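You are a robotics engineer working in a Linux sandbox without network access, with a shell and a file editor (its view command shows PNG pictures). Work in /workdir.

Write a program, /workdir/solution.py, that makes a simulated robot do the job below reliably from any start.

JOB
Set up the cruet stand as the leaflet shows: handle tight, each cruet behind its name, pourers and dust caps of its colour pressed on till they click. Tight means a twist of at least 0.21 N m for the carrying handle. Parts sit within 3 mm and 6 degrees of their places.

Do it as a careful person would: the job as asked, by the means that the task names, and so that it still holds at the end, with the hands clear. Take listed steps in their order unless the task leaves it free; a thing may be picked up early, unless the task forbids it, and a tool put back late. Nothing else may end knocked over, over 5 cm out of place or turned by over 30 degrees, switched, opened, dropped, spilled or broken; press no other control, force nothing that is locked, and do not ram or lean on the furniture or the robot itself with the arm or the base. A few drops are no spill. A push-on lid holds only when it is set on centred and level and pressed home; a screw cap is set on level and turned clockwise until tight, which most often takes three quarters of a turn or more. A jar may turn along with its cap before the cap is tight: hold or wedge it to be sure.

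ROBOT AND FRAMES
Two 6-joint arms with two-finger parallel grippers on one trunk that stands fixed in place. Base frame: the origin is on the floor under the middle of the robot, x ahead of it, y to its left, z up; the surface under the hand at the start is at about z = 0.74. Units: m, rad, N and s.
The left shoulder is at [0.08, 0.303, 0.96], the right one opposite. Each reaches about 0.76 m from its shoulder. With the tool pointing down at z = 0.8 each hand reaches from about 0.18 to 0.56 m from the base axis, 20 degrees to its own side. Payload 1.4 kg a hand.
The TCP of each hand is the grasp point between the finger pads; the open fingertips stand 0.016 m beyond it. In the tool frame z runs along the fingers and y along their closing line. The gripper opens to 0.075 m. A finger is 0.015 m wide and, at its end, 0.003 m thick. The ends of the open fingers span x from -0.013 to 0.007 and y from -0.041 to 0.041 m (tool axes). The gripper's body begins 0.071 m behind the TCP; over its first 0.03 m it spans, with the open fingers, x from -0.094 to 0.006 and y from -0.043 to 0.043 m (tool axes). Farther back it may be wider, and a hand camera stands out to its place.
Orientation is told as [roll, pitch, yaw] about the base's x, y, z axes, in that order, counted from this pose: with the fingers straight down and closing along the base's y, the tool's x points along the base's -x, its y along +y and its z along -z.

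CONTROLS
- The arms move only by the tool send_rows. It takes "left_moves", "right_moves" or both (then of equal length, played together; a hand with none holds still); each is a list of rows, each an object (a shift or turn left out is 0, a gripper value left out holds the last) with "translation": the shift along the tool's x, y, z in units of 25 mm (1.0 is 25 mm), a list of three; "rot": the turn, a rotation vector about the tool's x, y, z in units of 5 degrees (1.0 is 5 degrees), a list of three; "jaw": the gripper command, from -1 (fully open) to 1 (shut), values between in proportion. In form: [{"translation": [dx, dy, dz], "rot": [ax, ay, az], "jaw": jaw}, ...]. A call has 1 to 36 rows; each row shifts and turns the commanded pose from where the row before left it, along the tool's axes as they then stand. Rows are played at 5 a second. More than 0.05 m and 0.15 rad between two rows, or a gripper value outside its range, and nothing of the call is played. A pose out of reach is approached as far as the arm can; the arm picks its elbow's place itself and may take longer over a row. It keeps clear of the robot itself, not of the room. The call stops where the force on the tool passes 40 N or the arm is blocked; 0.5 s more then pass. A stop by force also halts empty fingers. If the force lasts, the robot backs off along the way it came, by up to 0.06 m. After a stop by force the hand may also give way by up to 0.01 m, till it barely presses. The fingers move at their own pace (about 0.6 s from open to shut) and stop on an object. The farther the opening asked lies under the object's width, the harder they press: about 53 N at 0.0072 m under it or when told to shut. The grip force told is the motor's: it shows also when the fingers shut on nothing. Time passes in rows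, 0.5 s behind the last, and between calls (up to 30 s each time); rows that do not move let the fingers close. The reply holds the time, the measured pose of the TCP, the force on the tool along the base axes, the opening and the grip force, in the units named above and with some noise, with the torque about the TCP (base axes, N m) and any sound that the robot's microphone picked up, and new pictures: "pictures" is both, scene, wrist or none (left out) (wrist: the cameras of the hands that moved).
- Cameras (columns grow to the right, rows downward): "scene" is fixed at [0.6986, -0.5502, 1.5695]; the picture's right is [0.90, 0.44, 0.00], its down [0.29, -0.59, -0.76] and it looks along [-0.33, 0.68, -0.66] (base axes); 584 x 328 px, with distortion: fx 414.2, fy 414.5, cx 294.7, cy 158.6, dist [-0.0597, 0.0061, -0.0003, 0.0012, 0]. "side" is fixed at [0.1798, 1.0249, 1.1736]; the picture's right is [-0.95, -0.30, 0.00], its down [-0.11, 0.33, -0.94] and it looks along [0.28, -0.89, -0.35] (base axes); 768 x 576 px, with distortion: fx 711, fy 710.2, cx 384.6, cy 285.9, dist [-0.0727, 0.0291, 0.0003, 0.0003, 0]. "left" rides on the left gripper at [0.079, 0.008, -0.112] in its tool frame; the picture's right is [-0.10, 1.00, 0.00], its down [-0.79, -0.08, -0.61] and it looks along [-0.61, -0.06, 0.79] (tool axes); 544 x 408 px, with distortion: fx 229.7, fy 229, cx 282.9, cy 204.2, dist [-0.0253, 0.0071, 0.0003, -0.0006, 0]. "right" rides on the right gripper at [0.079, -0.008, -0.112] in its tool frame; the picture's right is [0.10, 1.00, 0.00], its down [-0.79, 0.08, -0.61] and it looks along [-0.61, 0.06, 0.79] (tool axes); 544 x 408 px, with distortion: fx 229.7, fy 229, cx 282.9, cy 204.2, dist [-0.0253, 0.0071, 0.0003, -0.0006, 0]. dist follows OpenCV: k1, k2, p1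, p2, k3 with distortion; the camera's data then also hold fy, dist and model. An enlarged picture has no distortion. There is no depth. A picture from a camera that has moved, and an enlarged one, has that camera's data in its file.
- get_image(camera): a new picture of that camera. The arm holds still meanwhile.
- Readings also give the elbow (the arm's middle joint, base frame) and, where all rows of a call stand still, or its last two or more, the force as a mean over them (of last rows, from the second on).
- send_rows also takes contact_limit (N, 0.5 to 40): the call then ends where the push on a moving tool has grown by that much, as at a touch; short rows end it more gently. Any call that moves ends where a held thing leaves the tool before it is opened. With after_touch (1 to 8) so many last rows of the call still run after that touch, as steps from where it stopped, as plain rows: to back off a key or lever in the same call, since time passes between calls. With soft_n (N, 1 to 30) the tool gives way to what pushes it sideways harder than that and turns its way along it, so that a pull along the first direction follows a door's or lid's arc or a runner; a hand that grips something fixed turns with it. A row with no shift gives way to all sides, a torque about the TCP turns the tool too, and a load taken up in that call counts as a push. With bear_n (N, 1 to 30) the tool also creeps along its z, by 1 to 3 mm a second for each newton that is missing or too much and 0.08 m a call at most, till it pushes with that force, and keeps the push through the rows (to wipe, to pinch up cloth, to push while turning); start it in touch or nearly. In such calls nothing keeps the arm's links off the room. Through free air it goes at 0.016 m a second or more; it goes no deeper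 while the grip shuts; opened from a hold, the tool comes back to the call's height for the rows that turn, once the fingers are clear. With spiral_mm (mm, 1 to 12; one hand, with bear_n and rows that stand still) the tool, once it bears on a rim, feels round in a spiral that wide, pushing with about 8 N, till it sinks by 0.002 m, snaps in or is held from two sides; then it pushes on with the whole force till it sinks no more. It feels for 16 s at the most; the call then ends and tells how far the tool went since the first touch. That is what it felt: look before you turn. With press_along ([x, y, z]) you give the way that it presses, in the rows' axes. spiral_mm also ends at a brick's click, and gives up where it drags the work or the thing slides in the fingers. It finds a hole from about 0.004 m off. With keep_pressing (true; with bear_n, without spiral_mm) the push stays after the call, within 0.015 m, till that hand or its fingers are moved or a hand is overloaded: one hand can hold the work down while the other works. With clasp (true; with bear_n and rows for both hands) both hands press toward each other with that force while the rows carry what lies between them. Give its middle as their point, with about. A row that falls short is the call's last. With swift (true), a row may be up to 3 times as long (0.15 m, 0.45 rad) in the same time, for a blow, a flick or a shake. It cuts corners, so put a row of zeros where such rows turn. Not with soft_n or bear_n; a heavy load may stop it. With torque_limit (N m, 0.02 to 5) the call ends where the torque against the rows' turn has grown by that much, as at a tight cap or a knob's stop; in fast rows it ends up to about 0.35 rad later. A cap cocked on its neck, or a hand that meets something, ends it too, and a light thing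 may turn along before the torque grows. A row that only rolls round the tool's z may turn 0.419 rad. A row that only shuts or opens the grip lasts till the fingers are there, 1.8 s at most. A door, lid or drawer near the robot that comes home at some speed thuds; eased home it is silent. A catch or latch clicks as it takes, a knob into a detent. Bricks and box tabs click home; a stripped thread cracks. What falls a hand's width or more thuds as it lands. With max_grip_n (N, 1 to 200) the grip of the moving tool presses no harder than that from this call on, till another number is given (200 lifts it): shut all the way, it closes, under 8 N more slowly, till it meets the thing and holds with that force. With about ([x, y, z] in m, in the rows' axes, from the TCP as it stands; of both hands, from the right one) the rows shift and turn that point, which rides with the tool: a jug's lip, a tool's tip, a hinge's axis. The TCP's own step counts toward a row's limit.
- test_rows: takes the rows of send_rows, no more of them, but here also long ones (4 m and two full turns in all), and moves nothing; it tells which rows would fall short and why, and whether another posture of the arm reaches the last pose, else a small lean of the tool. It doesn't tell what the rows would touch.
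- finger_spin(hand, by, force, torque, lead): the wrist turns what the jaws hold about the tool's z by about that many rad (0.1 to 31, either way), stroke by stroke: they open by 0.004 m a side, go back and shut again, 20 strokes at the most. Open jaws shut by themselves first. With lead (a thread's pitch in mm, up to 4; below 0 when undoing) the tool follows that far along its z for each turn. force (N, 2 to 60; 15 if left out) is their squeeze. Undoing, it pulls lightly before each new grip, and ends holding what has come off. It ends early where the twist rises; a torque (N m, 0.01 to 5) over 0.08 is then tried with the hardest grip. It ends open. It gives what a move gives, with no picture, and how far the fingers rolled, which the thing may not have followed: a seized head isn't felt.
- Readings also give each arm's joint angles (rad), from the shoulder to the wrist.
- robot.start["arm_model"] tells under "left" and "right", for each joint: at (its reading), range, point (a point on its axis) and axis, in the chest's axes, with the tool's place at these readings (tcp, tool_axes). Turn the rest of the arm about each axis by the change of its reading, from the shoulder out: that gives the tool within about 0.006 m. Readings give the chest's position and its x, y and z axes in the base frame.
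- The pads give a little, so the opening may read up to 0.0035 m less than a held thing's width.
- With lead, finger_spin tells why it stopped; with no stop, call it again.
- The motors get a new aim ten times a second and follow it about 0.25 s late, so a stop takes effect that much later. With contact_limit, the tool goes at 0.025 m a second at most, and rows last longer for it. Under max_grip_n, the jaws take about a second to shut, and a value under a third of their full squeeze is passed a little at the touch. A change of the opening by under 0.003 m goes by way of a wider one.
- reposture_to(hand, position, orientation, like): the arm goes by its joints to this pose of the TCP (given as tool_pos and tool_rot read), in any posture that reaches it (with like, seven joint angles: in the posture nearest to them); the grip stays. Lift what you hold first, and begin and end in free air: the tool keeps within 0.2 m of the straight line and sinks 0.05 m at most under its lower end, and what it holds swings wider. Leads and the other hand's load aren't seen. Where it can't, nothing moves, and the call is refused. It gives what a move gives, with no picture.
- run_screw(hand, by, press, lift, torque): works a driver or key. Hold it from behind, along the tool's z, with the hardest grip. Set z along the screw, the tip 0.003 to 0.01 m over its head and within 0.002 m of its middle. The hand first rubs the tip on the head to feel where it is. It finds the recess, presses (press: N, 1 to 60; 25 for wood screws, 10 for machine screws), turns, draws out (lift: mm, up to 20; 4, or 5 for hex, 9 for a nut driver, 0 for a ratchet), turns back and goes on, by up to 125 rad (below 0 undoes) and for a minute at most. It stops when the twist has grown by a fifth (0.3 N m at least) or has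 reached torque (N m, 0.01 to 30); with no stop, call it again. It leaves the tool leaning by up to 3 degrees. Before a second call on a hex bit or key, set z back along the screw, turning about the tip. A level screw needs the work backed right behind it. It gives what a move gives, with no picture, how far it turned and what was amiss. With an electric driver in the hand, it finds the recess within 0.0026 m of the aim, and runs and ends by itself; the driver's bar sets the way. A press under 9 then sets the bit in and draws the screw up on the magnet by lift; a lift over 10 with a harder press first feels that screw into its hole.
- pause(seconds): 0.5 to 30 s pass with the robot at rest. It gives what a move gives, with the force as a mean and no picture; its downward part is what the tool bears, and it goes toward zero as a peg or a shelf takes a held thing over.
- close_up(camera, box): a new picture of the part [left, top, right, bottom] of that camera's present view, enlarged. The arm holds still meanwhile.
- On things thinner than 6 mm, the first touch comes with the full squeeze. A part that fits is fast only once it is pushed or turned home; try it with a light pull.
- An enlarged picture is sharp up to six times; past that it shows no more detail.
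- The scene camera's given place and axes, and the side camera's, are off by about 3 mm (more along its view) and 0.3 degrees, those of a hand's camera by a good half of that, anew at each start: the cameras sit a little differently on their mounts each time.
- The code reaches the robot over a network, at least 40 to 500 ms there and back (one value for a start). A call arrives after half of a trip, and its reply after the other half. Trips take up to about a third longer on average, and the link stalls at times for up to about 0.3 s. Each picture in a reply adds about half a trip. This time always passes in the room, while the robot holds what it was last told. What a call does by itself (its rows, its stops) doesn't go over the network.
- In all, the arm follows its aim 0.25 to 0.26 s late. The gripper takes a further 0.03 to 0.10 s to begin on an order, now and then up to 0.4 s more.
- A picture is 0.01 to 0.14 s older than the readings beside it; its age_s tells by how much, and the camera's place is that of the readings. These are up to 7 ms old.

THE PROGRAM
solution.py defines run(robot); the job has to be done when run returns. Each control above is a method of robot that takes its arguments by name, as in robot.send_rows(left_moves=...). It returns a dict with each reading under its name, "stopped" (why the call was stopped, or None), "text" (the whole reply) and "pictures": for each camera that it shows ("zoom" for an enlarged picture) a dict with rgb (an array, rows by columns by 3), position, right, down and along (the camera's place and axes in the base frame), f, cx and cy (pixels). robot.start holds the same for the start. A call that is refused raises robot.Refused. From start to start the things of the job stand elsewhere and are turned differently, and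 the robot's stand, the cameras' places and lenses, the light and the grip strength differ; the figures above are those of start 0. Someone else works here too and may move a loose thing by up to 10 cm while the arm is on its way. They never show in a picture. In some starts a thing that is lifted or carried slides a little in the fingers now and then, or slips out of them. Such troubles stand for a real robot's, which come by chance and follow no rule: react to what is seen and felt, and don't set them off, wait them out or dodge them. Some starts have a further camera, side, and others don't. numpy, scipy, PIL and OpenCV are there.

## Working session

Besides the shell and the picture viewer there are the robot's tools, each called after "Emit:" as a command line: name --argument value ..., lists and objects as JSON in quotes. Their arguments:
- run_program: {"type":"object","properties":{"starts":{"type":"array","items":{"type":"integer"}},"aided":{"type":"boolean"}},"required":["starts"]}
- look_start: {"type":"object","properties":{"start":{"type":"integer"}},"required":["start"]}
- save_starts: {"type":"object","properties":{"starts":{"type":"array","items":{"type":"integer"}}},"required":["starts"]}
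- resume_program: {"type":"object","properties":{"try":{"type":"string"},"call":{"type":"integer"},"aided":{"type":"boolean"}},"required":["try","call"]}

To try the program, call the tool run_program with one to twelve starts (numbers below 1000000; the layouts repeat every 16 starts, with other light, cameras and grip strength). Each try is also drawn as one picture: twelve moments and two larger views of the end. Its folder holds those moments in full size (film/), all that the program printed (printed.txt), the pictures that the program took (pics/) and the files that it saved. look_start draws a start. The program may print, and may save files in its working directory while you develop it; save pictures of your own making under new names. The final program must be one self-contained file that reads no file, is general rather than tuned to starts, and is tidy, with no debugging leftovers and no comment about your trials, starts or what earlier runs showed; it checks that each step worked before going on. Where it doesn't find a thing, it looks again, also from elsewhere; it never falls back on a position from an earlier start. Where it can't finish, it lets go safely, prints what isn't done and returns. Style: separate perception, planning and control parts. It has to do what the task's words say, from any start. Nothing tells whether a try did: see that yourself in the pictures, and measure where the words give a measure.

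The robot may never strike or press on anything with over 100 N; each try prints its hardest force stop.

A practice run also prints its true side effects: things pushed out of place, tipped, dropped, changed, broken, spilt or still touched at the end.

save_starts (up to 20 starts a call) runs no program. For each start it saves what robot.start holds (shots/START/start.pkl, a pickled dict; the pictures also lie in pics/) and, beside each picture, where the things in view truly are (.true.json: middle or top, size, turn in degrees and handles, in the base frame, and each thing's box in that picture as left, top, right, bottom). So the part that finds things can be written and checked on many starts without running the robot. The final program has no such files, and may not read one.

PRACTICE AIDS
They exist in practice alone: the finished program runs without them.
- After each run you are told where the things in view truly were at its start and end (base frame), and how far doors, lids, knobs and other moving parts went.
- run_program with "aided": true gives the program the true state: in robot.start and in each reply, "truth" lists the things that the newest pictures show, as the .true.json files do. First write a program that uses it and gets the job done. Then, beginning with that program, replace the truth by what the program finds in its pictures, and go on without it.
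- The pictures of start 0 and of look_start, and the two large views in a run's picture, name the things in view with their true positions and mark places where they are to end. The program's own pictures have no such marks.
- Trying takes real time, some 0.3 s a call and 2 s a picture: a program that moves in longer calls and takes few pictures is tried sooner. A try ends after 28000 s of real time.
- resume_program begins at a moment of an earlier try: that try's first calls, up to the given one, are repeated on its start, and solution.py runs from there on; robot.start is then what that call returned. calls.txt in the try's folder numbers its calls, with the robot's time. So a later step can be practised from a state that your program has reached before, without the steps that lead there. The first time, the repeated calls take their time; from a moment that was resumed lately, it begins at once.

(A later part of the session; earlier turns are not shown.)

```bash
cd /workdir && cat src/g_plan.py src/h_hand.py
```

```text
# ======================================================================================
# Planning: free room, routes, grasps and viewpoints
# ======================================================================================

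TRUNK = trunk_shape()
FAR = 0.03
GRIP_POINT = np.array([-1.5, 0, 10]) * MM
FINGER_ENDS = np.array([[6, 0, 16], [-8, 0, 16]]) * MM
MAX_OPENING, RELEASE_PLAY = 0.075, 0.012
HOVER, LEAD_IN = 0.045, 0.018
GRIPPER_BALLS = np.array([(-44, 0, -130), (-45, 0, -70), (-5, 0, -15), (70, 0, -120)]) * MM
BALL_RADII = np.array([42, 35, 48, 55, 55, 60, 55, 55, 55, 80, 50, 35]) * MM


def distance_to(things, points, within=FAR):
    """Distance from the points to the nearest of the things (shape, pose); exact up to 'within'."""
    flat = points.reshape(-1, 3)
    nearest = np.full(len(flat), within)
    for shape, pose in things:
        local = carry(inverse(pose), flat)
        near = np.nonzero(np.all((local > shape.low - within) & (local < shape.high + within), axis=1))[0]
        nearest[near] = np.minimum(nearest[near], shape.distance(local[near]))
    return nearest.reshape(points.shape[:-1])


def placed(parts):
    return [(part.shape, part.pose) for part in parts]


def sight(eyes, points, parts):
    """For each eye, the share of the points that no part hides."""
    shares = np.linspace(0.02, 0.8, 28)[:, None, None, None] ** 1.5
    blocked = distance_to(placed(parts), points + shares * (eyes[:, None] - points), MM) < 0
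    return 1 - blocked.any(axis=0).mean(axis=1)


def arm_balls(hand, poses):
    """Centres of the coarse balls (BALL_RADII) that fill the arm at each tool pose, from the wrist's on."""
    q = hand.angles_for(poses) + hand.joints.offset
    level = np.c_[np.cos(q[:, 0]), np.sin(q[:, 0]), np.zeros(len(q))]
    shoulder, pitch = q[:, 1:2], q[:, 1:4].sum(axis=1, keepdims=True) - np.pi
    ahead, above = level * np.cos(pitch) - UP * np.sin(pitch), level * np.sin(pitch) + UP * np.cos(pitch)
    wrist = poses[:, :3, 3] - poses[:, :3, :3] @ WRIST_TO_TCP
    bend = wrist + WRIST_DROP * above
    elbow = hand.root.position + level * (SHOULDER_OUT + UPPER_ARM * np.sin(shoulder)) + UP * UPPER_ARM * np.cos(shoulder)
    links = [wrist + 0.065 * ahead, wrist - 0.03 * ahead] + [bend + share * (elbow - bend) for share in (0, 0.33, 0.66, 1)]
    links += [elbow + share * (hand.root.position - elbow) for share in (0.33, 0.66)]
    return np.stack(links + [poses[:, :3, 3] + poses[:, :3, :3] @ ball for ball in GRIPPER_BALLS], axis=1)


class Room:
    """The room that a hand has among the obstacles, with a given opening and with what it carries.
    The other arm counts at the tool poses given for it."""

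    def __init__(self, hand, obstacles, opening, load=None, other_at=None):
        self.hand, self.things = hand, placed(obstacles) + [(TRUNK, np.eye(4))]
        self.spheres = gripper_spheres(round(opening / MM))
        if load is not None:
            skin = carry(load.local, load.shape.skin)
            self.spheres = np.vstack([self.spheres, np.c_[skin, np.zeros(len(skin))]])
        self.tips = np.nonzero(self.spheres[:, 2] > -0.005)[0]
        self.other_arm = None if other_at is None else arm_balls(hand.other, np.array(other_at))

    def arm_gap(self, balls):
        gaps = norm(balls[:, :, None, None] - self.other_arm) - BALL_RADII[:, None, None] - BALL_RADII
        return gaps.min(axis=(1, 2, 3), initial=1.0)

    def clearance(self, poses, support=None):
        """Least distance to anything at each tool pose, up to FAR; -1 out of reach.
        Given a support's height, the fingertips may come close to that level."""
        result = np.full(len(poses), -1.0)
        reached = joint_margin(self.hand.angles_for(poses)) > 0.03
        poses = poses[reached]
        balls = arm_balls(self.hand, poses)
        points = self.spheres[:, :3] @ poses[:, :3, :3].transpose(0, 2, 1) + poses[:, None, :3, 3]
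        if support is not None:
            heights = points[:, self.tips, 2] - support
            points[:, self.tips, 2] += np.where((heights > 0.002) & (heights < 0.012), 0.012 - heights, 0)
        points, radii = np.concatenate([points, balls[:, :3]], axis=1), np.r_[self.spheres[:, 3], BALL_RADII[:3]]
        gaps = np.minimum(distance_to(self.things, points, FAR + 0.02), points[..., 2] - TABLE_Z) - radii
        result[reached] = np.minimum(np.where(gaps + radii >= FAR + 0.02, FAR, gaps).min(axis=1), FAR)
        if self.other_arm is not None:
            result[reached] = np.minimum(result[reached], self.arm_gap(balls))
        return result


def heading_of(hand, pose):
    """The azimuth of the tool, counted the way the wrist can turn."""
    reach = pose[:3, 3] - hand.root.position
    azimuth = np.arctan2(reach[1], reach[0])
    return azimuth + wrap(np.arctan2(-pose[0, 1], pose[1, 1]) - azimuth)


def blend(hand, start, end, shares):
    """Poses between two; a held thing that is upright at both stays upright."""
    headings = [heading_of(hand, pose) for pose in (start, end)]
    first, last = (rot_z(-heading) @ pose[:3, :3] for heading, pose in zip(headings, (start, end)))
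    tip = vector_of(last @ first.T)
    return np.array([pose_of(start[:3, 3] + share * (end[:3, 3] - start[:3, 3]),
                             rot_z(np.interp(share, (0, 1), headings)) @ rot_of(share * tip) @ first) for share in shares])


def span(hand, start, end):
    """About how far the farthest part of the hand travels between two poses."""
    turn = abs(heading_of(hand, end) - heading_of(hand, start)) + abs(lean_of(end) - lean_of(start))
    return norm(end[:3, 3] - start[:3, 3]) + 0.12 * turn


def straight(hand, start, end, step):
    count = int(np.ceil(span(hand, start, end) / step + 1e-6))
    return blend(hand, start, end, np.arange(1, count + 1) / count)


def plan_route(room, start, goal, rng):
    """Corner poses of a free way to the goal, or None. Near its ends it may be as tight as they are."""
    hand = room.hand
    ends = np.array([start, goal])
    tight = room.clearance(ends)
    if tight[1] == -1:
        return None

    def free(poses, margin):
        from_ends = norm(poses[:, None, :3, 3] - ends[:, :3, 3])
        needed = np.minimum(margin, (np.maximum(tight, -0.01) - 0.002 + 0.25 * from_ends).min(axis=1))
        return (room.clearance(poses) >= needed) | ((tight[0] == -1) & (from_ends[:, 0] < 0.03))

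    for margin, samples in ((0.022, 0), (0.022, 120), (0.014, 200), (0.008, 250)):
        nodes = [raised(pose, height) for pose in ends for height in (0.03, 0.06, 0.11)]
        for pose in blend(hand, start, goal, rng.choice([0, 0.3, 0.5, 0.7, 1], samples)):
            position = rng.uniform(ends[:, :3, 3].min(axis=0) - 0.13, ends[:, :3, 3].max(axis=0) + 0.13)
            position[2] = TABLE_Z + rng.uniform(0.08, 0.30)
            nodes.append(pose_of(position, rot_z(rng.normal(0, 0.3)) @ pose[:3, :3] @ rot_y(rng.normal(0, 0.12))))
        nodes = np.array(nodes)
        nodes = np.concatenate([ends, nodes[free(nodes, margin + 0.004)][:70]])
        headings = np.array([heading_of(hand, node) for node in nodes])
        costs = norm(nodes[:, None, :3, 3] - nodes[:, :3, 3]) + 0.05 * np.abs(headings[:, None] - headings) + 0.03
        checked = set()
        for _ in range(250):
            before = dijkstra(costs, directed=False, indices=1, return_predecessors=True)[1]
            way = [0]
            while before[way[-1]] >= 0:
                way.append(before[way[-1]])
            if len(way) == 1:
                break
            for a, b in set(zip(way, way[1:])) - checked:
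                if not free(straight(hand, nodes[a], nodes[b], 0.012), margin).all():
                    costs[a, b] = costs[b, a] = 0
                    break
                checked.add((a, b))
            else:
                return nodes[way[1:]]
    return None


def grasp_on(kind, tilt, offset=0.0):
    """The tool's pose in a part's frame: closing across it, with the fingertips down to its floor."""
    rotation = tool_rotation(0, tilt)
    drop = -((FINGER_ENDS - GRIP_POINT) @ rotation[2]).min()
    return pose_of((offset, 0, kind.floor + drop) - rotation @ GRIP_POINT, rotation)


def spins_of(kind):
    return np.array([spin(angle) for angle in np.arange(0, 2 * np.pi - 1e-6, kind.symmetry or 10 * DEG)])


def backed_off(pose, distance):
    """The pose drawn away from what lies between the fingers: upward and back along them."""
    return shifted(pose, unit(UP - pose[:3, 2]) * distance)


def comfort(hand, poses, clearance, wanted=0.012):
    """A cost, 0 at best, for poses that are tight or near the joints' limits; inf where they won't do."""
    margin = joint_margin(hand.angles_for(poses))
    cost = 3 * np.maximum(1 - clearance / wanted, 0) ** 2 + 2 * np.maximum(1 - margin / 0.3, 0) ** 2
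    return np.where(clearance > 0.002, cost, np.inf)


def sweep_costs(room, poses, moves, support=None):
    """The worst comfort of each pose over some moves from it."""
    costs = np.zeros(len(poses))
    for move in moves:
        open_ = np.nonzero(np.isfinite(costs))[0]
        if len(open_):
            moved = np.array([move(pose) for pose in poses[open_]])
            costs[open_] = np.maximum(costs[open_], comfort(room.hand, moved, room.clearance(moved, support)))
    return costs


def approach_opening(kind):
    return min(kind.width + 0.018, MAX_OPENING)


def pick_costs(hand, part, grasp, others):
    """Tool poses from all sides for one grasp of a loose part, and their costs."""
    poses = part.pose @ spins_of(part.kind) @ grasp
    room = Room(hand, others, approach_opening(part.kind))
    moves = [lambda pose, d=d: backed_off(pose, d) for d in (0, 0.02, HOVER)]
    moves += [lambda pose: raised(pose, part.kind.lift)]
    costs = sweep_costs(room, poses, moves, max(part.position[2], TABLE_Z) if lean_of(part.pose) < 0.5 else TABLE_Z)
    eyes = np.array([backed_off(pose, HOVER) for pose in poses]) @ hand.camera.local[:, 3]
    marks = carry(part.pose @ grasp, np.array([[x, y, 0.006] for x in (-0.006, 0.006) for y in (-0.006, 0.006)]))
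    return poses, costs + 0.7 * (1 - sight(eyes[:, :3], marks, others))


def place_costs(hand, part, grasp, seat, others):
    """The costs of putting the part on its seat from each side."""
    poses = seat.pose @ spins_of(part.kind) @ grasp
    room = Room(hand, others, part.kind.width + RELEASE_PLAY)
    moves = [lambda pose, d=d: raised(pose, d) for d in (0, seat.depth / 2, seat.depth + LEAD_IN)]
    moves += [lambda pose, d=d: backed_off(pose, d) for d in (0.02, HOVER)]
    costs = sweep_costs(room, poses, moves)
    eyes = poses @ hand.camera.local[:, 3] + np.r_[UP * seat.depth, 0]
    marks = seat.mouth + np.array([[x, y, 0] for x in (-0.01, 0.01) for y in (-0.01, 0.01)])
    return costs + 0.7 * (1 - sight(eyes[:, :3], marks, [other for other in others if other is not seat.host]))


def best_side(hand, part, grasp, seat, others):
    """The part's turns on its seat that the hand goes through, the angle of that clockwise stroke, and its cost."""
    spins, costs = spins_of(part.kind), place_costs(hand, part, grasp, seat, others)
    best = (spins[:1], 0.0, np.inf)
    for first in np.nonzero(np.isfinite(costs))[0]:
        for steps in range(4, 19) if seat.screwed else [0]:
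            stroke = (first - np.arange(steps + 1)) % len(costs)
            cost = costs[stroke].max() / 2 + costs[stroke].mean() / 2 + (8 / steps if steps else 0)
            if cost < best[2]:
                best = (spins[stroke[::4]], steps * 2 * np.pi / len(costs), cost)
    return best


def plan_transfer(hands, part, seat, others):
    """The hand and the grasp that suit both taking and seating the part, with the tool's poses at the seat; or None."""
    best, least = None, np.inf
    choices = sorted((1.5 * (tilt - seat.best_tilt) ** 2 + 20 * abs(offset), tilt, offset)
                     for tilt in np.arange(-0.15, 1.6, 0.15) for offset in part.kind.offsets)
    for (cost, tilt, offset), hand in product(choices, hands):
        if cost < least:
            grasp = grasp_on(part.kind, tilt, offset)
            poses, costs = pick_costs(hand, part, grasp, others)
            cost += costs.min()
        if cost < least:
            sides, _, placing = best_side(hand, part, grasp, seat, others)
            cost += placing
        if cost < least:
            best, least = (hand, inverse(part.pose) @ poses[costs.argmin()], seat.pose @ sides @ grasp), cost
    return best


def view_poses(hand, target, distances):
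    """Tool poses that show the target clear of the fingers, with their lines of sight and distances."""
    mount = hand.camera.local
    rotations = np.array([tool_rotation(azimuth, tilt) for azimuth in np.arange(24) * np.pi / 12 for tilt in np.arange(6) * 0.2])
    rotations, distances = np.repeat(rotations, len(distances), axis=0), np.tile(distances, len(rotations))
    lines = rotations @ mount[:3, :3] @ unit(np.array([0, -0.38, 1]))
    poses = np.tile(np.eye(4), (len(lines), 1, 1))
    poses[:, :3, :3], poses[:, :3, 3] = rotations, target - lines * distances[:, None] - rotations @ mount[:3, 3]
    reached = joint_margin(hand.angles_for(poses)) > 0.05
    return poses[reached], lines[reached], distances[reached]


def sameness(lines, target, eyes):
    """How nearly each line of sight repeats those from the eyes."""
    return sum(np.exp(-(norm(lines - unit(target - eye)) / 0.45) ** 2) for eye in eyes)


def best_view(room, poses, costs, marks, things):
    hand = room.hand
    costs = costs + [span(hand, hand.tool.pose, pose) for pose in poses]
    costs += comfort(hand, poses, room.clearance(poses) - 0.012, 0.018)
    usable = np.nonzero(np.isfinite(costs))[0]
    hidden = 1 - sight((poses[usable] @ hand.camera.local[:, 3])[:, :3], marks, things)
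    return poses[usable[np.argmin(costs[usable] + 3 * hidden)]] if len(usable) else None


def plan_view(hand, part, things, seen_from=(), lowest=TABLE_Z):
    """A tool pose near the present one that shows the part well, from a side not used yet; or None."""
    target = carry(part.pose, part.shape.middle)
    poses, lines, distances = view_poses(hand, target, max(0.17, 2.3 * part.shape.radius) * 1.25 ** np.arange(7))
    costs = 1.5 * np.log(distances) + 2 * sameness(lines, target, seen_from) + np.where(poses[:, 2, 3] > lowest, 0, np.inf)
    marks = carry(part.pose, part.shape.skin[::max(1, len(part.shape.skin) // 12)]) + UP * 0.002
    room = Room(hand, things, hand.opening, other_at=[hand.other.tool.pose])
    return best_view(room, poses, costs, marks, [thing for thing in things if thing is not part])


def plan_lookout(hand, seat, things, working_poses):
    """A tool pose out of the other arm's way, from which to watch the seat across that hand's line of sight."""
    room = Room(hand, things, hand.opening, other_at=[hand.other.tool.pose, *working_poses])
    poses, lines, distances = view_poses(hand, seat.mouth, np.arange(0.3, 0.85, 0.05))
    gaps = room.arm_gap(arm_balls(hand, poses))
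    costs = 1.5 * np.log(distances) + 3 * np.maximum(1 - gaps / 0.1, 0) ** 2 + np.where(poses[:, 2, 3] > 0.93, 0, np.inf)
    costs += 3 * sameness(lines, seat.mouth, [hand.other.camera.position])
    marks = seat.mouth + np.array([[x, y, z] for x in (-1, 1) for y in (-1, 1) for z in (-1, 2)]) * 0.008
    return best_view(room, poses, costs, marks, [thing for thing in things if thing not in (seat.host, hand.other.load)])


def plan_retreat(hand, working_poses):
    """Where the hand is to wait while the other goes through these poses: where it is, if that leaves room."""
    other, side = hand.other, np.sign(hand.root.position[1])
    corners = [other.tool.pose, *working_poses]
    way = np.concatenate([straight(other, start, end, 0.05) for start, end in zip(corners, corners[1:])])
    places = [hand.tool.pose]
    for azimuth in side * np.array([0, 0.45, 0.9]):
        places.append(pose_of(hand.root.position + rot_z(azimuth) @ (0.2, 0, 0.04), tool_rotation(azimuth, 0)))
    gaps = Room(hand, [], hand.opening, other_at=[*way, *(raised(pose, 0.08) for pose in way)]).arm_gap(arm_balls(hand, np.array(places)))
    return places[np.argmax(np.minimum(gaps, 0.05))]


# ======================================================================================
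# Control: one arm. Its joints are springs with friction, so each aim is the wanted angle
# plus a lead for the friction plus the twist that gives the wanted force.
# ======================================================================================

STIFFNESS = np.array([80, 80, 80, 10, 10, 10.0])
FRICTION_LEAD = np.array([3.5, 11, 6, 5, 3, 4]) * 1e-3
LEAST_STEP = np.array([0.6, 0.4, 0.6, 2, 2, 3]) * 1e-3


class Setback(Exception):
    """A step went wrong in a way that another try may put right."""


class Hand:
    def __init__(self, robot, belief, name):
        self.robot, self.name = robot, name
        self.root_as_read = pose_of((0.06, 0.3 if name == 'left' else -0.3, 0.96))
        self.root = Frame(belief, None, self.root_as_read, spread(10, (0.4, 0.4, 0.01)))
        as_read = self.pose_in(robot.start)
        self.joints = Joints(belief, self.root, arm_angles(inverse(self.root_as_read) @ as_read))
        self.tool = Frame(belief, self.joints, np.eye(4), spread((1, 1, 2.5), 0.05))
        self.lens = View(robot.start['pictures'][name])
        self.mount_as_read = inverse(as_read) @ self.lens.pose
        self.camera = Frame(belief, self.tool, self.mount_as_read, spread(1.7, 0.2))
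        self.aim, self.bias, self.friction = self.joints.reading, np.zeros(6), FRICTION_LEAD
        self.heading, self.load, self.other, self.sounds = np.zeros(6), None, None, ''
        self.take_in(robot.start)

    def pose_in(self, reply):
        rotation = Rotation.from_euler('xyz', reply[self.name + '_tool_rot']).as_matrix() @ TOOL_DOWN
        return pose_of(reply[self.name + '_tool_pos'], rotation)

    def read(self, as_read):
        self.joints.read(arm_angles(inverse(self.root_as_read) @ as_read))

    def take_in(self, reply):
        self.read(self.pose_in(reply))
        self.opening = reply[self.name + '_gripper_width']
        self.tool.shape = gripper_shape(round(self.opening / MM, 1))

    def angles_for(self, poses):
        """What the joints read when the tool truly stands at these poses."""
        return arm_angles(inverse(self.root.pose) @ poses @ inverse(self.tool.local)) - self.joints.offset

    def jacobian(self, q, point):
        axes = np.kron(np.eye(2), self.root.pose[:3, :3])
        return axes @ arm_jacobian(q + self.joints.offset, carry(inverse(self.root.pose), point))

    def send(self, aims, jaw=None, **limits):
        rows = []
        for aim in np.clip(np.reshape(aims, (-1, 6)), JOINT_LOW - 0.1 * (np.arange(6) < 3), JOINT_HIGH):
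            change = aim - self.aim
            step = step_between(arm_chain(self.aim)[0], arm_chain(aim)[0])
            count = int(max(norm(step[:3]) / 0.042, norm(step[3:]) / 0.13)) + 1
            for _ in range(count):
                step = inverse(arm_chain(self.aim)[0]) @ arm_chain(self.aim + change / count)[0]
                rows.append({'translation': (step[:3, 3] / 0.025).tolist(), 'rot': (vector_of(step[:3, :3]) / (5 * DEG)).tolist()})
                self.aim = self.aim + change / count
        if jaw is not None:
            rows = rows or [{}]
            rows[0]['jaw'] = float(np.clip(1 - 2 * jaw / MAX_OPENING, -1, 1))
        for first in range(0, len(rows), 36):
            self.reply = self.robot.send_rows(**{self.name + '_moves': rows[first:first + 36]}, **limits)
            self.take_in(self.reply)
            self.sounds += str(self.reply.get('heard', ''))
            if self.reply['stopped']:
                self.aim = self.joints.reading
                raise Setback('the %s arm was stopped: %s' % (self.name, self.reply['stopped']))

    def drive(self, path, pushes=None, at=None, **options):
        """Moves the joints along a path; pushes are the forces and torques to exert at a point meanwhile."""
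        aims, before = [], self.joints.reading
        wrenches = np.zeros((len(path), 6)) if pushes is None else np.broadcast_to(pushes, (len(path), 6))
        for q, wrench in zip(path, wrenches):
            self.heading = np.clip(self.heading + (q - before) / LEAST_STEP, -1, 1)
            torque = self.jacobian(q, self.tool.position if at is None else at).T @ wrench
            if self.load is not None:
                tcp = (self.root.pose @ arm_chain(q + self.joints.offset)[0])[:3, 3]
                torque = torque + self.jacobian(q, tcp)[2] * self.load.kind.weight
            aims.append(q + self.bias + self.heading * self.friction + torque / STIFFNESS)
            before = q
        self.send(aims, **options)
        miss = path[-1] - self.joints.reading
        if pushes is None:
            learnt = np.clip(miss, -0.012, 0.012)
            self.bias = np.clip(self.bias + 0.5 * learnt, -0.05, 0.05)
            self.friction = np.clip(self.friction + 0.15 * self.heading * learnt, 0.4 * FRICTION_LEAD, 2 * FRICTION_LEAD)
        return miss

    def move(self, target, step=0.03, **options):
        return self.drive(self.angles_for(straight(self, self.tool.pose, target, step)), **options)

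    def grip(self, opening):
        self.send([], opening)

    def error(self, target, point):
        """Shift of a point (tool frame) and turn that would bring the tool to the target."""
        return np.r_[carry(target, point) - carry(self.tool.pose, point), step_between(self.tool.pose, target)[3:]]

    def nudge(self, target, point, wrist=True, rows=1, **options):
        """A small move toward the target; the wrist, whose joints jerk most, can be left at rest."""
        q, error = self.joints.reading, self.error(target, point)
        count = 6 if wrist else 3
        change = np.linalg.solve(self.jacobian(q, carry(self.tool.pose, point))[:count, :count], error[:count])
        if not wrist:
            self.heading[3:] = 0
        self.drive(q + np.outer(np.arange(1, rows + 1) / rows, np.pad(change, (0, 6 - count))), **options)

    def settle(self, target, point, sideways, height, turn=1.0 * DEG, tries=8):
        """Brings a point of the tool within these bounds of its place; tells whether it got there."""
        for tried in range(tries + 1):
            error = self.error(target, point)
            turned = norm(error[3:]) > turn
            if norm(error[:2]) < sideways and abs(error[2]) < height and not turned:
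                return True
            if tried < tries:
                self.nudge(target, point, wrist=turned, rows=1 + int(norm(error[:3]) / 0.008))
        return False

    def relax(self):
        """Stops pushing on whatever the hand touches."""
        self.heading = np.zeros(6)
        self.drive([self.joints.reading] * 2, np.zeros(6))

    def press(self, point, force, sway=0.0):
        """Pushes down at a point, swaying round once and a half if asked to."""
        angles = np.arange(12) * np.pi / 4 if sway else []
        pushes = [(sway * np.cos(a), sway * np.sin(a), -force, 0, 0, 0) for a in angles] + [(0, 0, -force, 0, 0, 0)] * 2
        self.heading = np.zeros(6)
        self.drive([self.joints.reading] * len(pushes), pushes, point)

    def picture(self, points=None, margin=8):
        """A view from the hand's camera, enlarged round the points if there are any."""
        if points is None:
            reply = self.robot.get_image(camera=self.name)
        else:
            self.lens.pose = self.camera.pose
            pixels = self.lens.project(points)
            low = np.clip(pixels.min(axis=0) - margin, 0, self.lens.size - 60)
            high = np.clip(pixels.max(axis=0) + margin, low + 60, self.lens.size)
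            reply = self.robot.close_up(camera=self.name, box=[int(v) for v in (*low, *high)])
        self.sounds += str(reply.get('heard', ''))
        view = View(reply['pictures'][self.name if points is None else 'zoom'], self.lens.cast)
        self.read(view.pose @ inverse(self.mount_as_read))
        view.pose = self.camera.pose
        return view
```

```bash
cd /workdir && cat src/i_world.py src/k_job.py src/dev.py src/exp5.py; cat tools/lib.py tools/common.py tools/ed.py tools/cmp.py
```

```text
# ======================================================================================
# Perception: what is known of the table
# ======================================================================================

ORDER = ['guard', 'handle', 'green cruet', 'red cruet', 'green pourer', 'red pourer', 'green cap', 'red cap']
HANDLE_SEAT, THREAD_START, CAP_SEAT = 82, 87, 32


class Part(Frame):
    def __init__(self, belief, name, pose, covariance):
        self.name, self.kind = name, KINDS[name]
        super().__init__(belief, None, pose, covariance, self.kind.shape)


class Seat:
    """A part's place on its host (mm); depth: the way down from where the two first meet."""

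    def __init__(self, host, x, z, depth, best_tilt, screwed=False, clicks=False):
        self.host, self.local, self.depth = host, pose_of(np.array([x, 0, z]) * MM), depth * MM
        self.best_tilt, self.screwed, self.clicks = best_tilt, screwed, clicks
        self.tip = UP * -PLUG_LENGTH * MM if 'cruet' in host.name else np.zeros(3)

    @property
    def pose(self):
        return self.host.pose @ self.local

    @property
    def mouth(self):
        return carry(self.pose, self.tip + UP * self.depth)


class World:
    def __init__(self, robot):
        self.robot, self.belief, self.parts = robot, Belief(), {}
        self.hands = [Hand(robot, self.belief, name) for name in ('left', 'right')]
        self.hands[0].other, self.hands[1].other = self.hands[::-1]
        self.rng = np.random.default_rng(0)

    def put(self, name, pose, covariance=spread((4, 4, 0.1), (0.1, 0.1, 3))):
        if name in self.parts:
            self.parts[name].attach(None, pose, covariance)
        else:
            self.parts[name] = Part(self.belief, name, pose, covariance)
        return self.parts[name]

    def others(self, *parts):
        return [other for other in self.parts.values() if other not in parts]

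    def seat_of(self, name):
        base, (colour, *_, sort) = self.parts['base'], name.split() * 2
        if sort == 'guard':
            return Seat(base, 0, POST_SHOULDER, STUD_TOP - POST_SHOULDER, 0.2)
        if sort == 'handle':
            return Seat(base, 0, THREAD_START, STUD_TOP - THREAD_START, 0.1, screwed=True)
        if sort == 'cruet':
            x = -WELL_X if colour == 'green' else WELL_X
            return Seat(base, x, WELL_FLOOR, POST_SHOULDER + GUARD_HEIGHT - WELL_FLOOR, 0.4)
        if sort == 'pourer':
            return Seat(self.parts[colour + ' cruet'], 0, CRUET_HEIGHT, PLUG_LENGTH, 0.3, clicks=True)
        return Seat(self.parts[colour + ' pourer'], 0, CAP_SEAT, SPOUT_TOP - CAP_SEAT, 0.3, clicks=True)

    def fit(self, view, camera, bodies, least=0.4):
        """Fits the bodies in a view, leaving out those that don't fit; gives each one's quality."""
        scenery = [*self.parts.values(), *(hand.tool for hand in self.hands)]
        qualities = dict.fromkeys(bodies, 0.0)
        while bodies:
            saved = self.belief.save()
            found = fit_view(self.belief, view, camera, bodies, scenery)
            qualities.update(found)
            if min(found.values(), default=1) >= least:
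                break
            self.belief.restore(saved)
            bodies = [body for body in found if found[body] > min(found.values())]
        return qualities

    def look(self, hand, bodies, points=None):
        if points is None:
            points = np.vstack([carry(body.pose, body.shape.skin) for body in bodies[:1]])
        doubt = np.sqrt(np.trace(self.belief.doubt(bodies[0], hand.camera, points.mean(axis=0))))
        view = hand.picture(points, 6 + 1.5 * doubt * hand.lens.f / norm(points.mean(axis=0) - hand.camera.position))
        return self.fit(view, hand.camera, bodies)


# ======================================================================================
# The job, step by step
# ======================================================================================

class Job:
    def __init__(self, world):
        self.world = world

    def travel(self, hand, goal):
        if goal is None:
            raise Setback('no place for the %s hand to go' % hand.name)
        room = Room(hand, self.world.others(hand.load), hand.opening, hand.load, [hand.other.tool.pose])
        route = plan_route(room, hand.tool.pose, goal, self.world.rng)
        if route is None:
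            raise Setback('no free way for the %s hand' % hand.name)
        for corner in route:
            hand.move(corner)

    def make_way(self, hand, working_poses):
        goal = plan_retreat(hand, working_poses)
        if span(hand, hand.tool.pose, goal) > 0.01:
            self.travel(hand, goal)

    def calibrate(self, hand):
        world, base, eyes = self.world, self.world.parts['base'], []
        tips = carry(hand.tool.pose, np.array([[0, y, z] for y in (-0.05, 0.05) for z in (-0.03, 0.02)]))
        world.look(hand, [hand.tool], tips)
        self.make_way(hand.other, [pose_of(base.position + UP * 0.22, tool_rotation(0, 0))])
        for _ in range(3):
            self.travel(hand, plan_view(hand, base, world.others(), eyes, lowest=0.94))
            world.look(hand, [base])
            eyes.append(hand.camera.position)

    def pick(self, hand, part, grasp):
        world, kind = self.world, part.kind
        hand.grip(approach_opening(kind))
        self.travel(hand, backed_off(part.pose @ grasp, HOVER))
        for distance in (0.015, 0.0):
            part.loosen(spread((2, 2, 0.1), (0.1, 0.1, 1)))
            if world.look(hand, [part])[part] < 0.4:
                raise Setback('the %s is not where it was' % part.name)
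            hand.move(backed_off(part.pose @ grasp, distance + 0.002), 0.01)
            hand.settle(backed_off(part.pose @ grasp, distance), GRIP_POINT, 1.5 * MM, 1.5 * MM, 1.5 * DEG, tries=3)
        self.close_on(hand, part)
        hand.move(raised(hand.tool.pose, kind.lift), 0.005)
        if world.look(hand, [part])[part] < 0.4:
            raise Setback('the %s is not in the hand' % part.name)

    def close_on(self, hand, part):
        in_hand = inverse(hand.tool.pose) @ part.pose
        hand.grip(0)
        if abs(hand.opening - part.kind.width + 0.0015) > 0.003:
            raise Setback('the fingers did not close on the %s' % part.name)
        in_hand[1, 3] = 0
        hand.load = part
        part.attach(hand.tool, in_hand, spread((1.5, 0.7, 1.5), (1, 2.5, 1)))

    def watch(self, hands, part, seat):
        world = self.world
        stand = [world.parts[name] for name in ('base', 'guard') if name == 'base' or world.parts[name].parent is not None]
        bodies = list(dict.fromkeys([part, seat.host, *stand]))
        for body in bodies:
            body.loosen(spread(0.3, 0.3) if body is part else spread(*body.kind.play))
        ring = np.array([[x, y, z] for x in (-1, 1) for y in (-1, 1) for z in (-1, 1)]) * 0.016
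        for hand in hands:
            world.look(hand, bodies, np.vstack([carry(part.pose, part.shape.skin), seat.mouth + ring]))

    def insert(self, hand, part, seat):
        sides, stroke, cost = best_side(hand, part, inverse(part.local), seat, self.world.others(part))
        if not np.isfinite(cost):
            raise Setback('no room to seat the %s' % part.name)
        side, tip = sides[0], lambda: carry(part.local, seat.tip)
        target = lambda height: raised(seat.pose @ side, height) @ inverse(part.local)
        height = lambda: part.position[2] - seat.pose[2, 3]
        state = lambda tag: dbg(tag, 'h %.1f' % (height() / MM), hand.error(target(height()), tip()) * 1000, hand.reply[hand.name + '_force'], hand.sounds, 'TRUE', true_offset(part, seat))
        both = [hand, hand.other]
        at_seat = seat.pose @ sides @ inverse(part.local)
        self.make_way(hand.other, at_seat)
        self.travel(hand, target(seat.depth + LEAD_IN))
        lookout = plan_lookout(hand.other, seat, self.world.others(), at_seat)
        if lookout is not None and span(hand.other, hand.other.tool.pose, lookout) > 0.03:
            self.travel(hand.other, lookout)
        self.watch(both, part, seat)
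        for attempt in range(4):
            hand.settle(target(seat.depth + 0.007), tip(), 1.5 * MM, 2.5 * MM, tries=2)
            self.watch(both, part, seat)
            hand.settle(target(seat.depth + 0.003), tip(), 0.7 * MM, 1.5 * MM, 1.3 * DEG)
            state('before')
            hand.nudge(target(seat.depth - 0.006), tip(), wrist=False, rows=3, pushes=np.zeros(6))
            state('entered')
            for sway in (0, 1.5, 2.5):
                if height() > seat.depth - 0.004:
                    hand.press(carry(hand.tool.pose, tip()), 3, sway)
                    state('swayed')
            if height() < seat.depth - 0.004:
                break
        else:
            raise Setback('the %s does not go in' % part.name)
        hand.sounds = ''
        hand.move(target(0), 0.004, pushes=np.zeros(6))
        state('down')
        if seat.clicks:
            for force, sway in ((6, 0), (10, 0), (14, 0), (18, 2), (24, 3), (30, 0)):
                if not hand.sounds:
                    hand.press(part.position, force, sway)
                    state('press %d' % force)
        else:
            for sway in (0, 1.5, 2.5, 3.5, 4.5):
                hand.press(part.position, 3, sway)
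                state('bed')
                if height() < 0.0012:
                    self.watch(both[:1], part, seat)
                    state('seen')
                    if height() < 0.0012:
                        break
        if seat.screwed:
            self.screw(hand, part, seat, side, stroke)
        self.release(hand, part, seat)

    def release(self, hand, part, seat):
        hand.relax()
        part.attach(seat.host, inverse(seat.host.pose) @ part.pose, spread(1, 1.5))
        hand.load = None
        hand.grip(min(part.kind.width + RELEASE_PLAY, MAX_OPENING))
        hand.move(backed_off(hand.tool.pose, HOVER), 0.008)
        self.watch([hand, hand.other], part, seat)
        dbg('released', part.name, (part.local[:3, 3] - seat.local[:3, 3]) * 1000, 'lean %.1f' % (lean_of(part.local) / DEG), 'TRUE', true_offset(part, seat))

    def mount(self, name):
        world = self.world
        part, seat = world.parts[name], world.seat_of(name)
        hand, grasp, at_seat = plan_transfer(world.hands, part, seat, world.others(part))
        dbg('=====', name, hand.name, 'tilt %.2f' % (np.pi - lean_of(grasp)))
        self.make_way(hand.other, [part.pose @ grasp, *at_seat])
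        self.pick(hand, part, grasp)
        self.insert(hand, part, seat)


# ---------------------------------------------------------------- development harness
import pickle, time, os, sys, traceback
np.set_printoptions(precision=2,suppress=True,linewidth=220)
class Rec:
    def __init__(s,robot): s.r=robot; s.log=[('start',{},robot.start)]; s.last=robot.start; s.Refused=robot.Refused; s.start=robot.start; s.truth={}; s.note(robot.start)
    def note(s,r):
        for t in r.get('truth') or []: s.truth[t['name']]=t
    def __getattr__(s,n):
        def f(**k):
            r=getattr(s.r,n)(**k); s.log.append((n,k,r)); s.note(r)
            if 'left_tool_pos' in r: s.last=r
            return r
        return f
    def dump(s): pickle.dump(s.log,open('log.pkl','wb'))
DBG=None
def dbg(*a):
    if DBG: print(f'[{len(RB.log)-1}]',*a,file=DBG,flush=True)
def harness(main):
    def run(robot):
        global DBG,RB
        RB=Rec(robot); DBG=open('dbg.txt','w'); os.makedirs('fit',exist_ok=True)
        try: main(RB)
        finally: RB.dump()
    return run
def overlay(view,sets):
    im=view.rgb.astype(np.uint8).copy()
    for e in sets:
        for p,m,s in zip(e.outline.pixels,e.misfit,e.score):
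            cv2.circle(im,(int(p[0]*16),int(p[1]*16)),14,(0,255,255) if abs(m)<1.5 and s>.1 else (255,0,255),-1,cv2.LINE_AA,4)
    return im
def save_fit(view,tag=''):
    if DBG: cv2.imwrite(f'fit/{len(RB.log)-1:04d}{tag}.jpg',overlay(view,getattr(view,'edge_sets',[]))[:,:,::-1])
TRUE_NAMES={'base':'marble base','rack':'peg block','leaflet':'leaflet','guard':'walnut guard','handle':'carrying handle','green cruet':'oil cruet','red cruet':'vinegar cruet','green pourer':'green pourer','red pourer':'red pourer','green cap':'green dust cap','red cap':'red dust cap'}
def truth_pose(T,n):
    t=T.get(TRUE_NAMES[n])
    if t is None: return None
    x,y,z=t['centre']; R=rot_z(t['yaw']*DEG)
    if n=='base': return pose_of([x,y,.74],R)@pose_of([0,.0091,0])
    if n=='leaflet': return pose_of([x,y,.74],R)@pose_of([0,-.0965,0])
    return pose_of([x,y,z-KINDS[n].shape.middle[2]],R)
def spy():
    fit0=World.fit
    def fit(self,view,camera,bodies,*a,**k):
        pre=[inverse(camera.pose)@b.pose for b in bodies]; c0=camera.pose
        q=fit0(self,view,camera,bodies,*a,**k)
        nm=lambda b:getattr(b,'name','fingers')
        dbg('   fit',' '.join(f'{nm(b)} {q[b]:.2f} {c0[:3,:3]@step_between(p,inverse(camera.pose)@b.pose)[:3]*1000}' for b,p in zip(bodies,pre)))
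        save_fit(view)
        META[len(RB.log)-1]=dict(camera=camera.pose,bodies=[nm(b) for b in bodies],poses={n:p.pose for n,p in self.parts.items()},tools={h.name:(h.tool.pose,h.opening) for h in self.hands},q=[q[b] for b in bodies])
        pickle.dump(META,open('meta.pkl','wb'))
        return q
    World.fit=fit
META={}
def true_offset(part,seat):
    T=RB.truth; t=T.get(TRUE_NAMES[part.name]); h=seat.host
    if t is None or TRUE_NAMES[h.name] not in T: return None
    hp=truth_pose(T,h.name)
    if h.name!='base': hp=pose_of(np.array(T[TRUE_NAMES[h.name]]['centre'])-h.pose[:3,:3]@h.shape.middle,h.pose[:3,:3])
    return (np.array(t['centre'])-carry(hp@seat.local,part.shape.middle))*1000,t['tilt'],t['yaw']
def tinfo(hand):
    t=RB.truth['carrying handle']; b=RB.truth['marble base']; g=RB.truth['walnut guard']; r=RB.last
    return f"| handle {t['centre']} {t['yaw']} t{t['tilt']} base {b['centre'][:2]} {b['yaw']} guard {g['yaw']} M {r[hand.name+'_moment']} F {r[hand.name+'_force']} w {hand.opening} {hand.sounds}"
def twist(hand,part):
    q=hand.joints.reading; tau=(hand.aim-hand.bias-hand.heading*hand.friction-q)*STIFFNESS; J=hand.jacobian(q,part.position).T
    N=np.diag((np.array([.25,.5,.35,.035,.025,.025]))**2); P=np.diag(np.array([1.5,1.5,3,.1,.1,1])**2)
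    tau=tau-J[:,2]*part.kind.weight
    return P@J.T@np.linalg.solve(J@P@J.T+N,tau)
def screw(self,hand,part,seat,side,stroke):
    def around(angle,start): 
        c=pose_of(seat.pose[:3,3]); return c@spin(-angle)@inverse(c)@start
    first=hand.tool.pose; held=part.local; total=0
    def regrip():
        hand.relax(); drop=hand.tool.position[2]-first[2,3]
        self.watch([hand],part,seat); dbg('seen',(part.position-seat.pose[:3,3])*1000)
        part.attach(seat.host,inverse(seat.host.pose)@part.pose,spread(.3,.3)); hand.load=None
        hand.grip(part.kind.width+RELEASE_PLAY); dbg('opened',(hand.aim-hand.joints.reading)*1000,tinfo(hand))
        goal=pose_of(part.position,(seat.pose@side)[:3,:3])@inverse(held); now=hand.tool.pose
        back=wrap(heading_of(hand,goal)-heading_of(hand,now)-np.pi/2)+np.pi/2
        hand.drive(hand.angles_for(np.array([around(a,goal) for a in np.linspace(back,0,int(abs(back)/.12)+2)[1:]])))
        hand.settle(goal,GRIP_POINT,1.5*MM,1.5*MM,tries=3); self.close_on(hand,part); dbg('closed',tinfo(hand))
    stopped=False
    for turn in range(12):
        start=hand.tool.pose; n=int(np.ceil(stroke/(25*DEG)))
        for k in range(n):
            dz=hand.tool.position[2]-start[2,3]
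            poses=np.array([raised(around(a,start),dz) for a in np.linspace(k,k+1,9)[1:]*stroke/n])
            try: hand.drive(hand.angles_for(poses),[0,0,-3,0,0,0],part.position,torque_limit=.25)
            except Setback as e: dbg('STOP',e,hand.reply['text'][:200].replace('\n',' ; ')); stopped=True
            total+=stroke/n
            dbg('turn %.0f h %.1f'%(total/DEG,(part.position[2]-seat.pose[2,3])/MM),(hand.aim-hand.joints.reading)*1000,twist(hand,part),tinfo(hand))
            if stopped: break
        if stopped:
            q0=hand.joints.reading; RB.send_rows(**{hand.name+'_moves':[{}]*3}); hand.take_in(RB.last); dbg('still',(hand.joints.reading-q0)*1000,tinfo(hand))
            hand.grip(part.kind.width+RELEASE_PLAY); dbg('open',(hand.joints.reading-q0)*1000,tinfo(hand))
            r=RB.last; RB.reposture_to(hand=hand.name,position=r[hand.name+'_tool_pos'],orientation=r[hand.name+'_tool_rot']); q1=hand.joints.reading; hand.take_in(RB.last); hand.aim=q1; dbg('repostured',(hand.joints.reading-q1)*1000,tinfo(hand))
            if 'cracks' in hand.sounds: return
            hand.grip(0)
        regrip()
        if stopped: break
    start=hand.tool.pose
    for k in range(1,17):
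        hand.drive(hand.angles_for(around(k*2*DEG,start)[None]),[0,0,-3,0,0,0],part.position)
        dbg('fine %d'%(2*k),'%.1f'%(wrap(heading_of(hand,start)-heading_of(hand,hand.tool.pose))/DEG),(hand.aim-hand.joints.reading)*1000,twist(hand,part),tinfo(hand))
Job.screw=screw
def main(rb):
    spy(); W=World(rb); J=Job(W); T=dict(rb.truth)
    for n in KINDS:
        p=truth_pose(T,n)
        if p is not None: W.put(n,p)
    W.put('base',W.parts['base'].pose,spread((.4,.4,.01),(.01,.01,.4)))
    for h in W.hands: J.calibrate(h)
    for n in ORDER[:4]:
        for k in range(2):
            try: J.mount(n); break
            except Setback as e:
                dbg('SETBACK',e,rb.truth[TRUE_NAMES[n]],T[TRUE_NAMES[n]])
                if any(h.load for h in W.hands): return
                rb.get_image(camera='scene'); W.put(n,truth_pose(rb.truth,n))
        else: return
        rb.dump()
run=harness(main)
from common import *
import sys,os,time
for f in sorted(glob.glob('/workdir/src/[a-z]_*.py')): exec(compile(open(f).read(),f,'exec'))
exec(open('/workdir/src/dev.py').read())
from types import SimpleNamespace as NS
def meta(run): return pickle.load(open(f'/workdir/runs/{run}/meta.pkl','rb'))
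def truths(L):
    T={}; out=[]
    for n,k,r in L:
        T=dict(T)
        for t in r.get('truth') or []: T[t['name']]=t
        out.append(T)
    return out
import pickle, json, glob, numpy as np, cv2
def load(s): return pickle.load(open(f'/workdir/shots/{s}/start.pkl','rb'))
def truth(s):
    out={}
    for f in glob.glob(f'/workdir/shots/{s}/pics/*.true.json'):
        for t in json.load(open(f))['things']:
            out[t['name']]=t
    return out
def save(name,rgb): cv2.imwrite('/workdir/v/'+name,cv2.cvtColor(np.ascontiguousarray(rgb),cv2.COLOR_RGB2BGR))
def grid(ims,n):
    h=max(i.shape[0] for i in ims); w=max(i.shape[1] for i in ims)
    rows=(len(ims)+n-1)//n
    o=np.zeros((rows*h,n*w,3),np.uint8)
    for k,i in enumerate(ims):
        o[k//n*h:k//n*h+i.shape[0],k%n*w:k%n*w+i.shape[1]]=i
    return o
def log(run): return pickle.load(open(f'/workdir/runs/{run}/log.pkl','rb'))
def sub(p,pairs):
    p='/workdir/'+p; s=open(p).read()
    for a,b in pairs:
        assert s.count(a)>=1,(p,a); s=s.replace(a,b)
    open(p,'w').write(s)
def between(p,a,b,new):
    p='/workdir/'+p; s=open(p).read(); i=s.index(a); j=len(s) if b is None else s.index(b,i); open(p,'w').write(s[:i]+new+s[j:])
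from lib import *
for run in sys.argv[1:]:
    L=log(run); M=meta(run); TT=truths(L); rows={}
    for i,m in M.items():
        n=m['bodies'][0]
        if n not in ORDER: continue
        T=TT[i]; t=T[TRUE_NAMES[n]]; P=m['poses'][n]; e=(carry(P,KINDS[n].shape.middle)-t['centre'])*1000
        a=m['camera'][:3,2]*(1,1,0); a=carry(P,KINDS[n].shape.middle)-m['camera'][:3,3]; a[2]=0; a=unit(a); R=np.array([a,np.cross(UP,a),UP])
        h=m['bodies'][1] if len(m['bodies'])>1 else None
        eh=np.zeros(3) if h is None else (m['poses'][h][:3,3]-truth_pose(T,h)[:3,3])*1000 if h=='base' else (carry(m['poses'][h],KINDS[h].shape.middle)-T[TRUE_NAMES[h]]['centre'])*1000
        rows.setdefault((n,h),[]).append(np.r_[R@e,R@eh,lean_of(P)/DEG,t['tilt']])
    print(run)
    for k,v in rows.items():
        v=np.array(v); print(f'{k[0]:13s}{str(k[1]):13s}',len(v),'first',np.round(v[0],1),'median',np.round(np.median(v,0),1),'last',np.round(v[-1],1))
```

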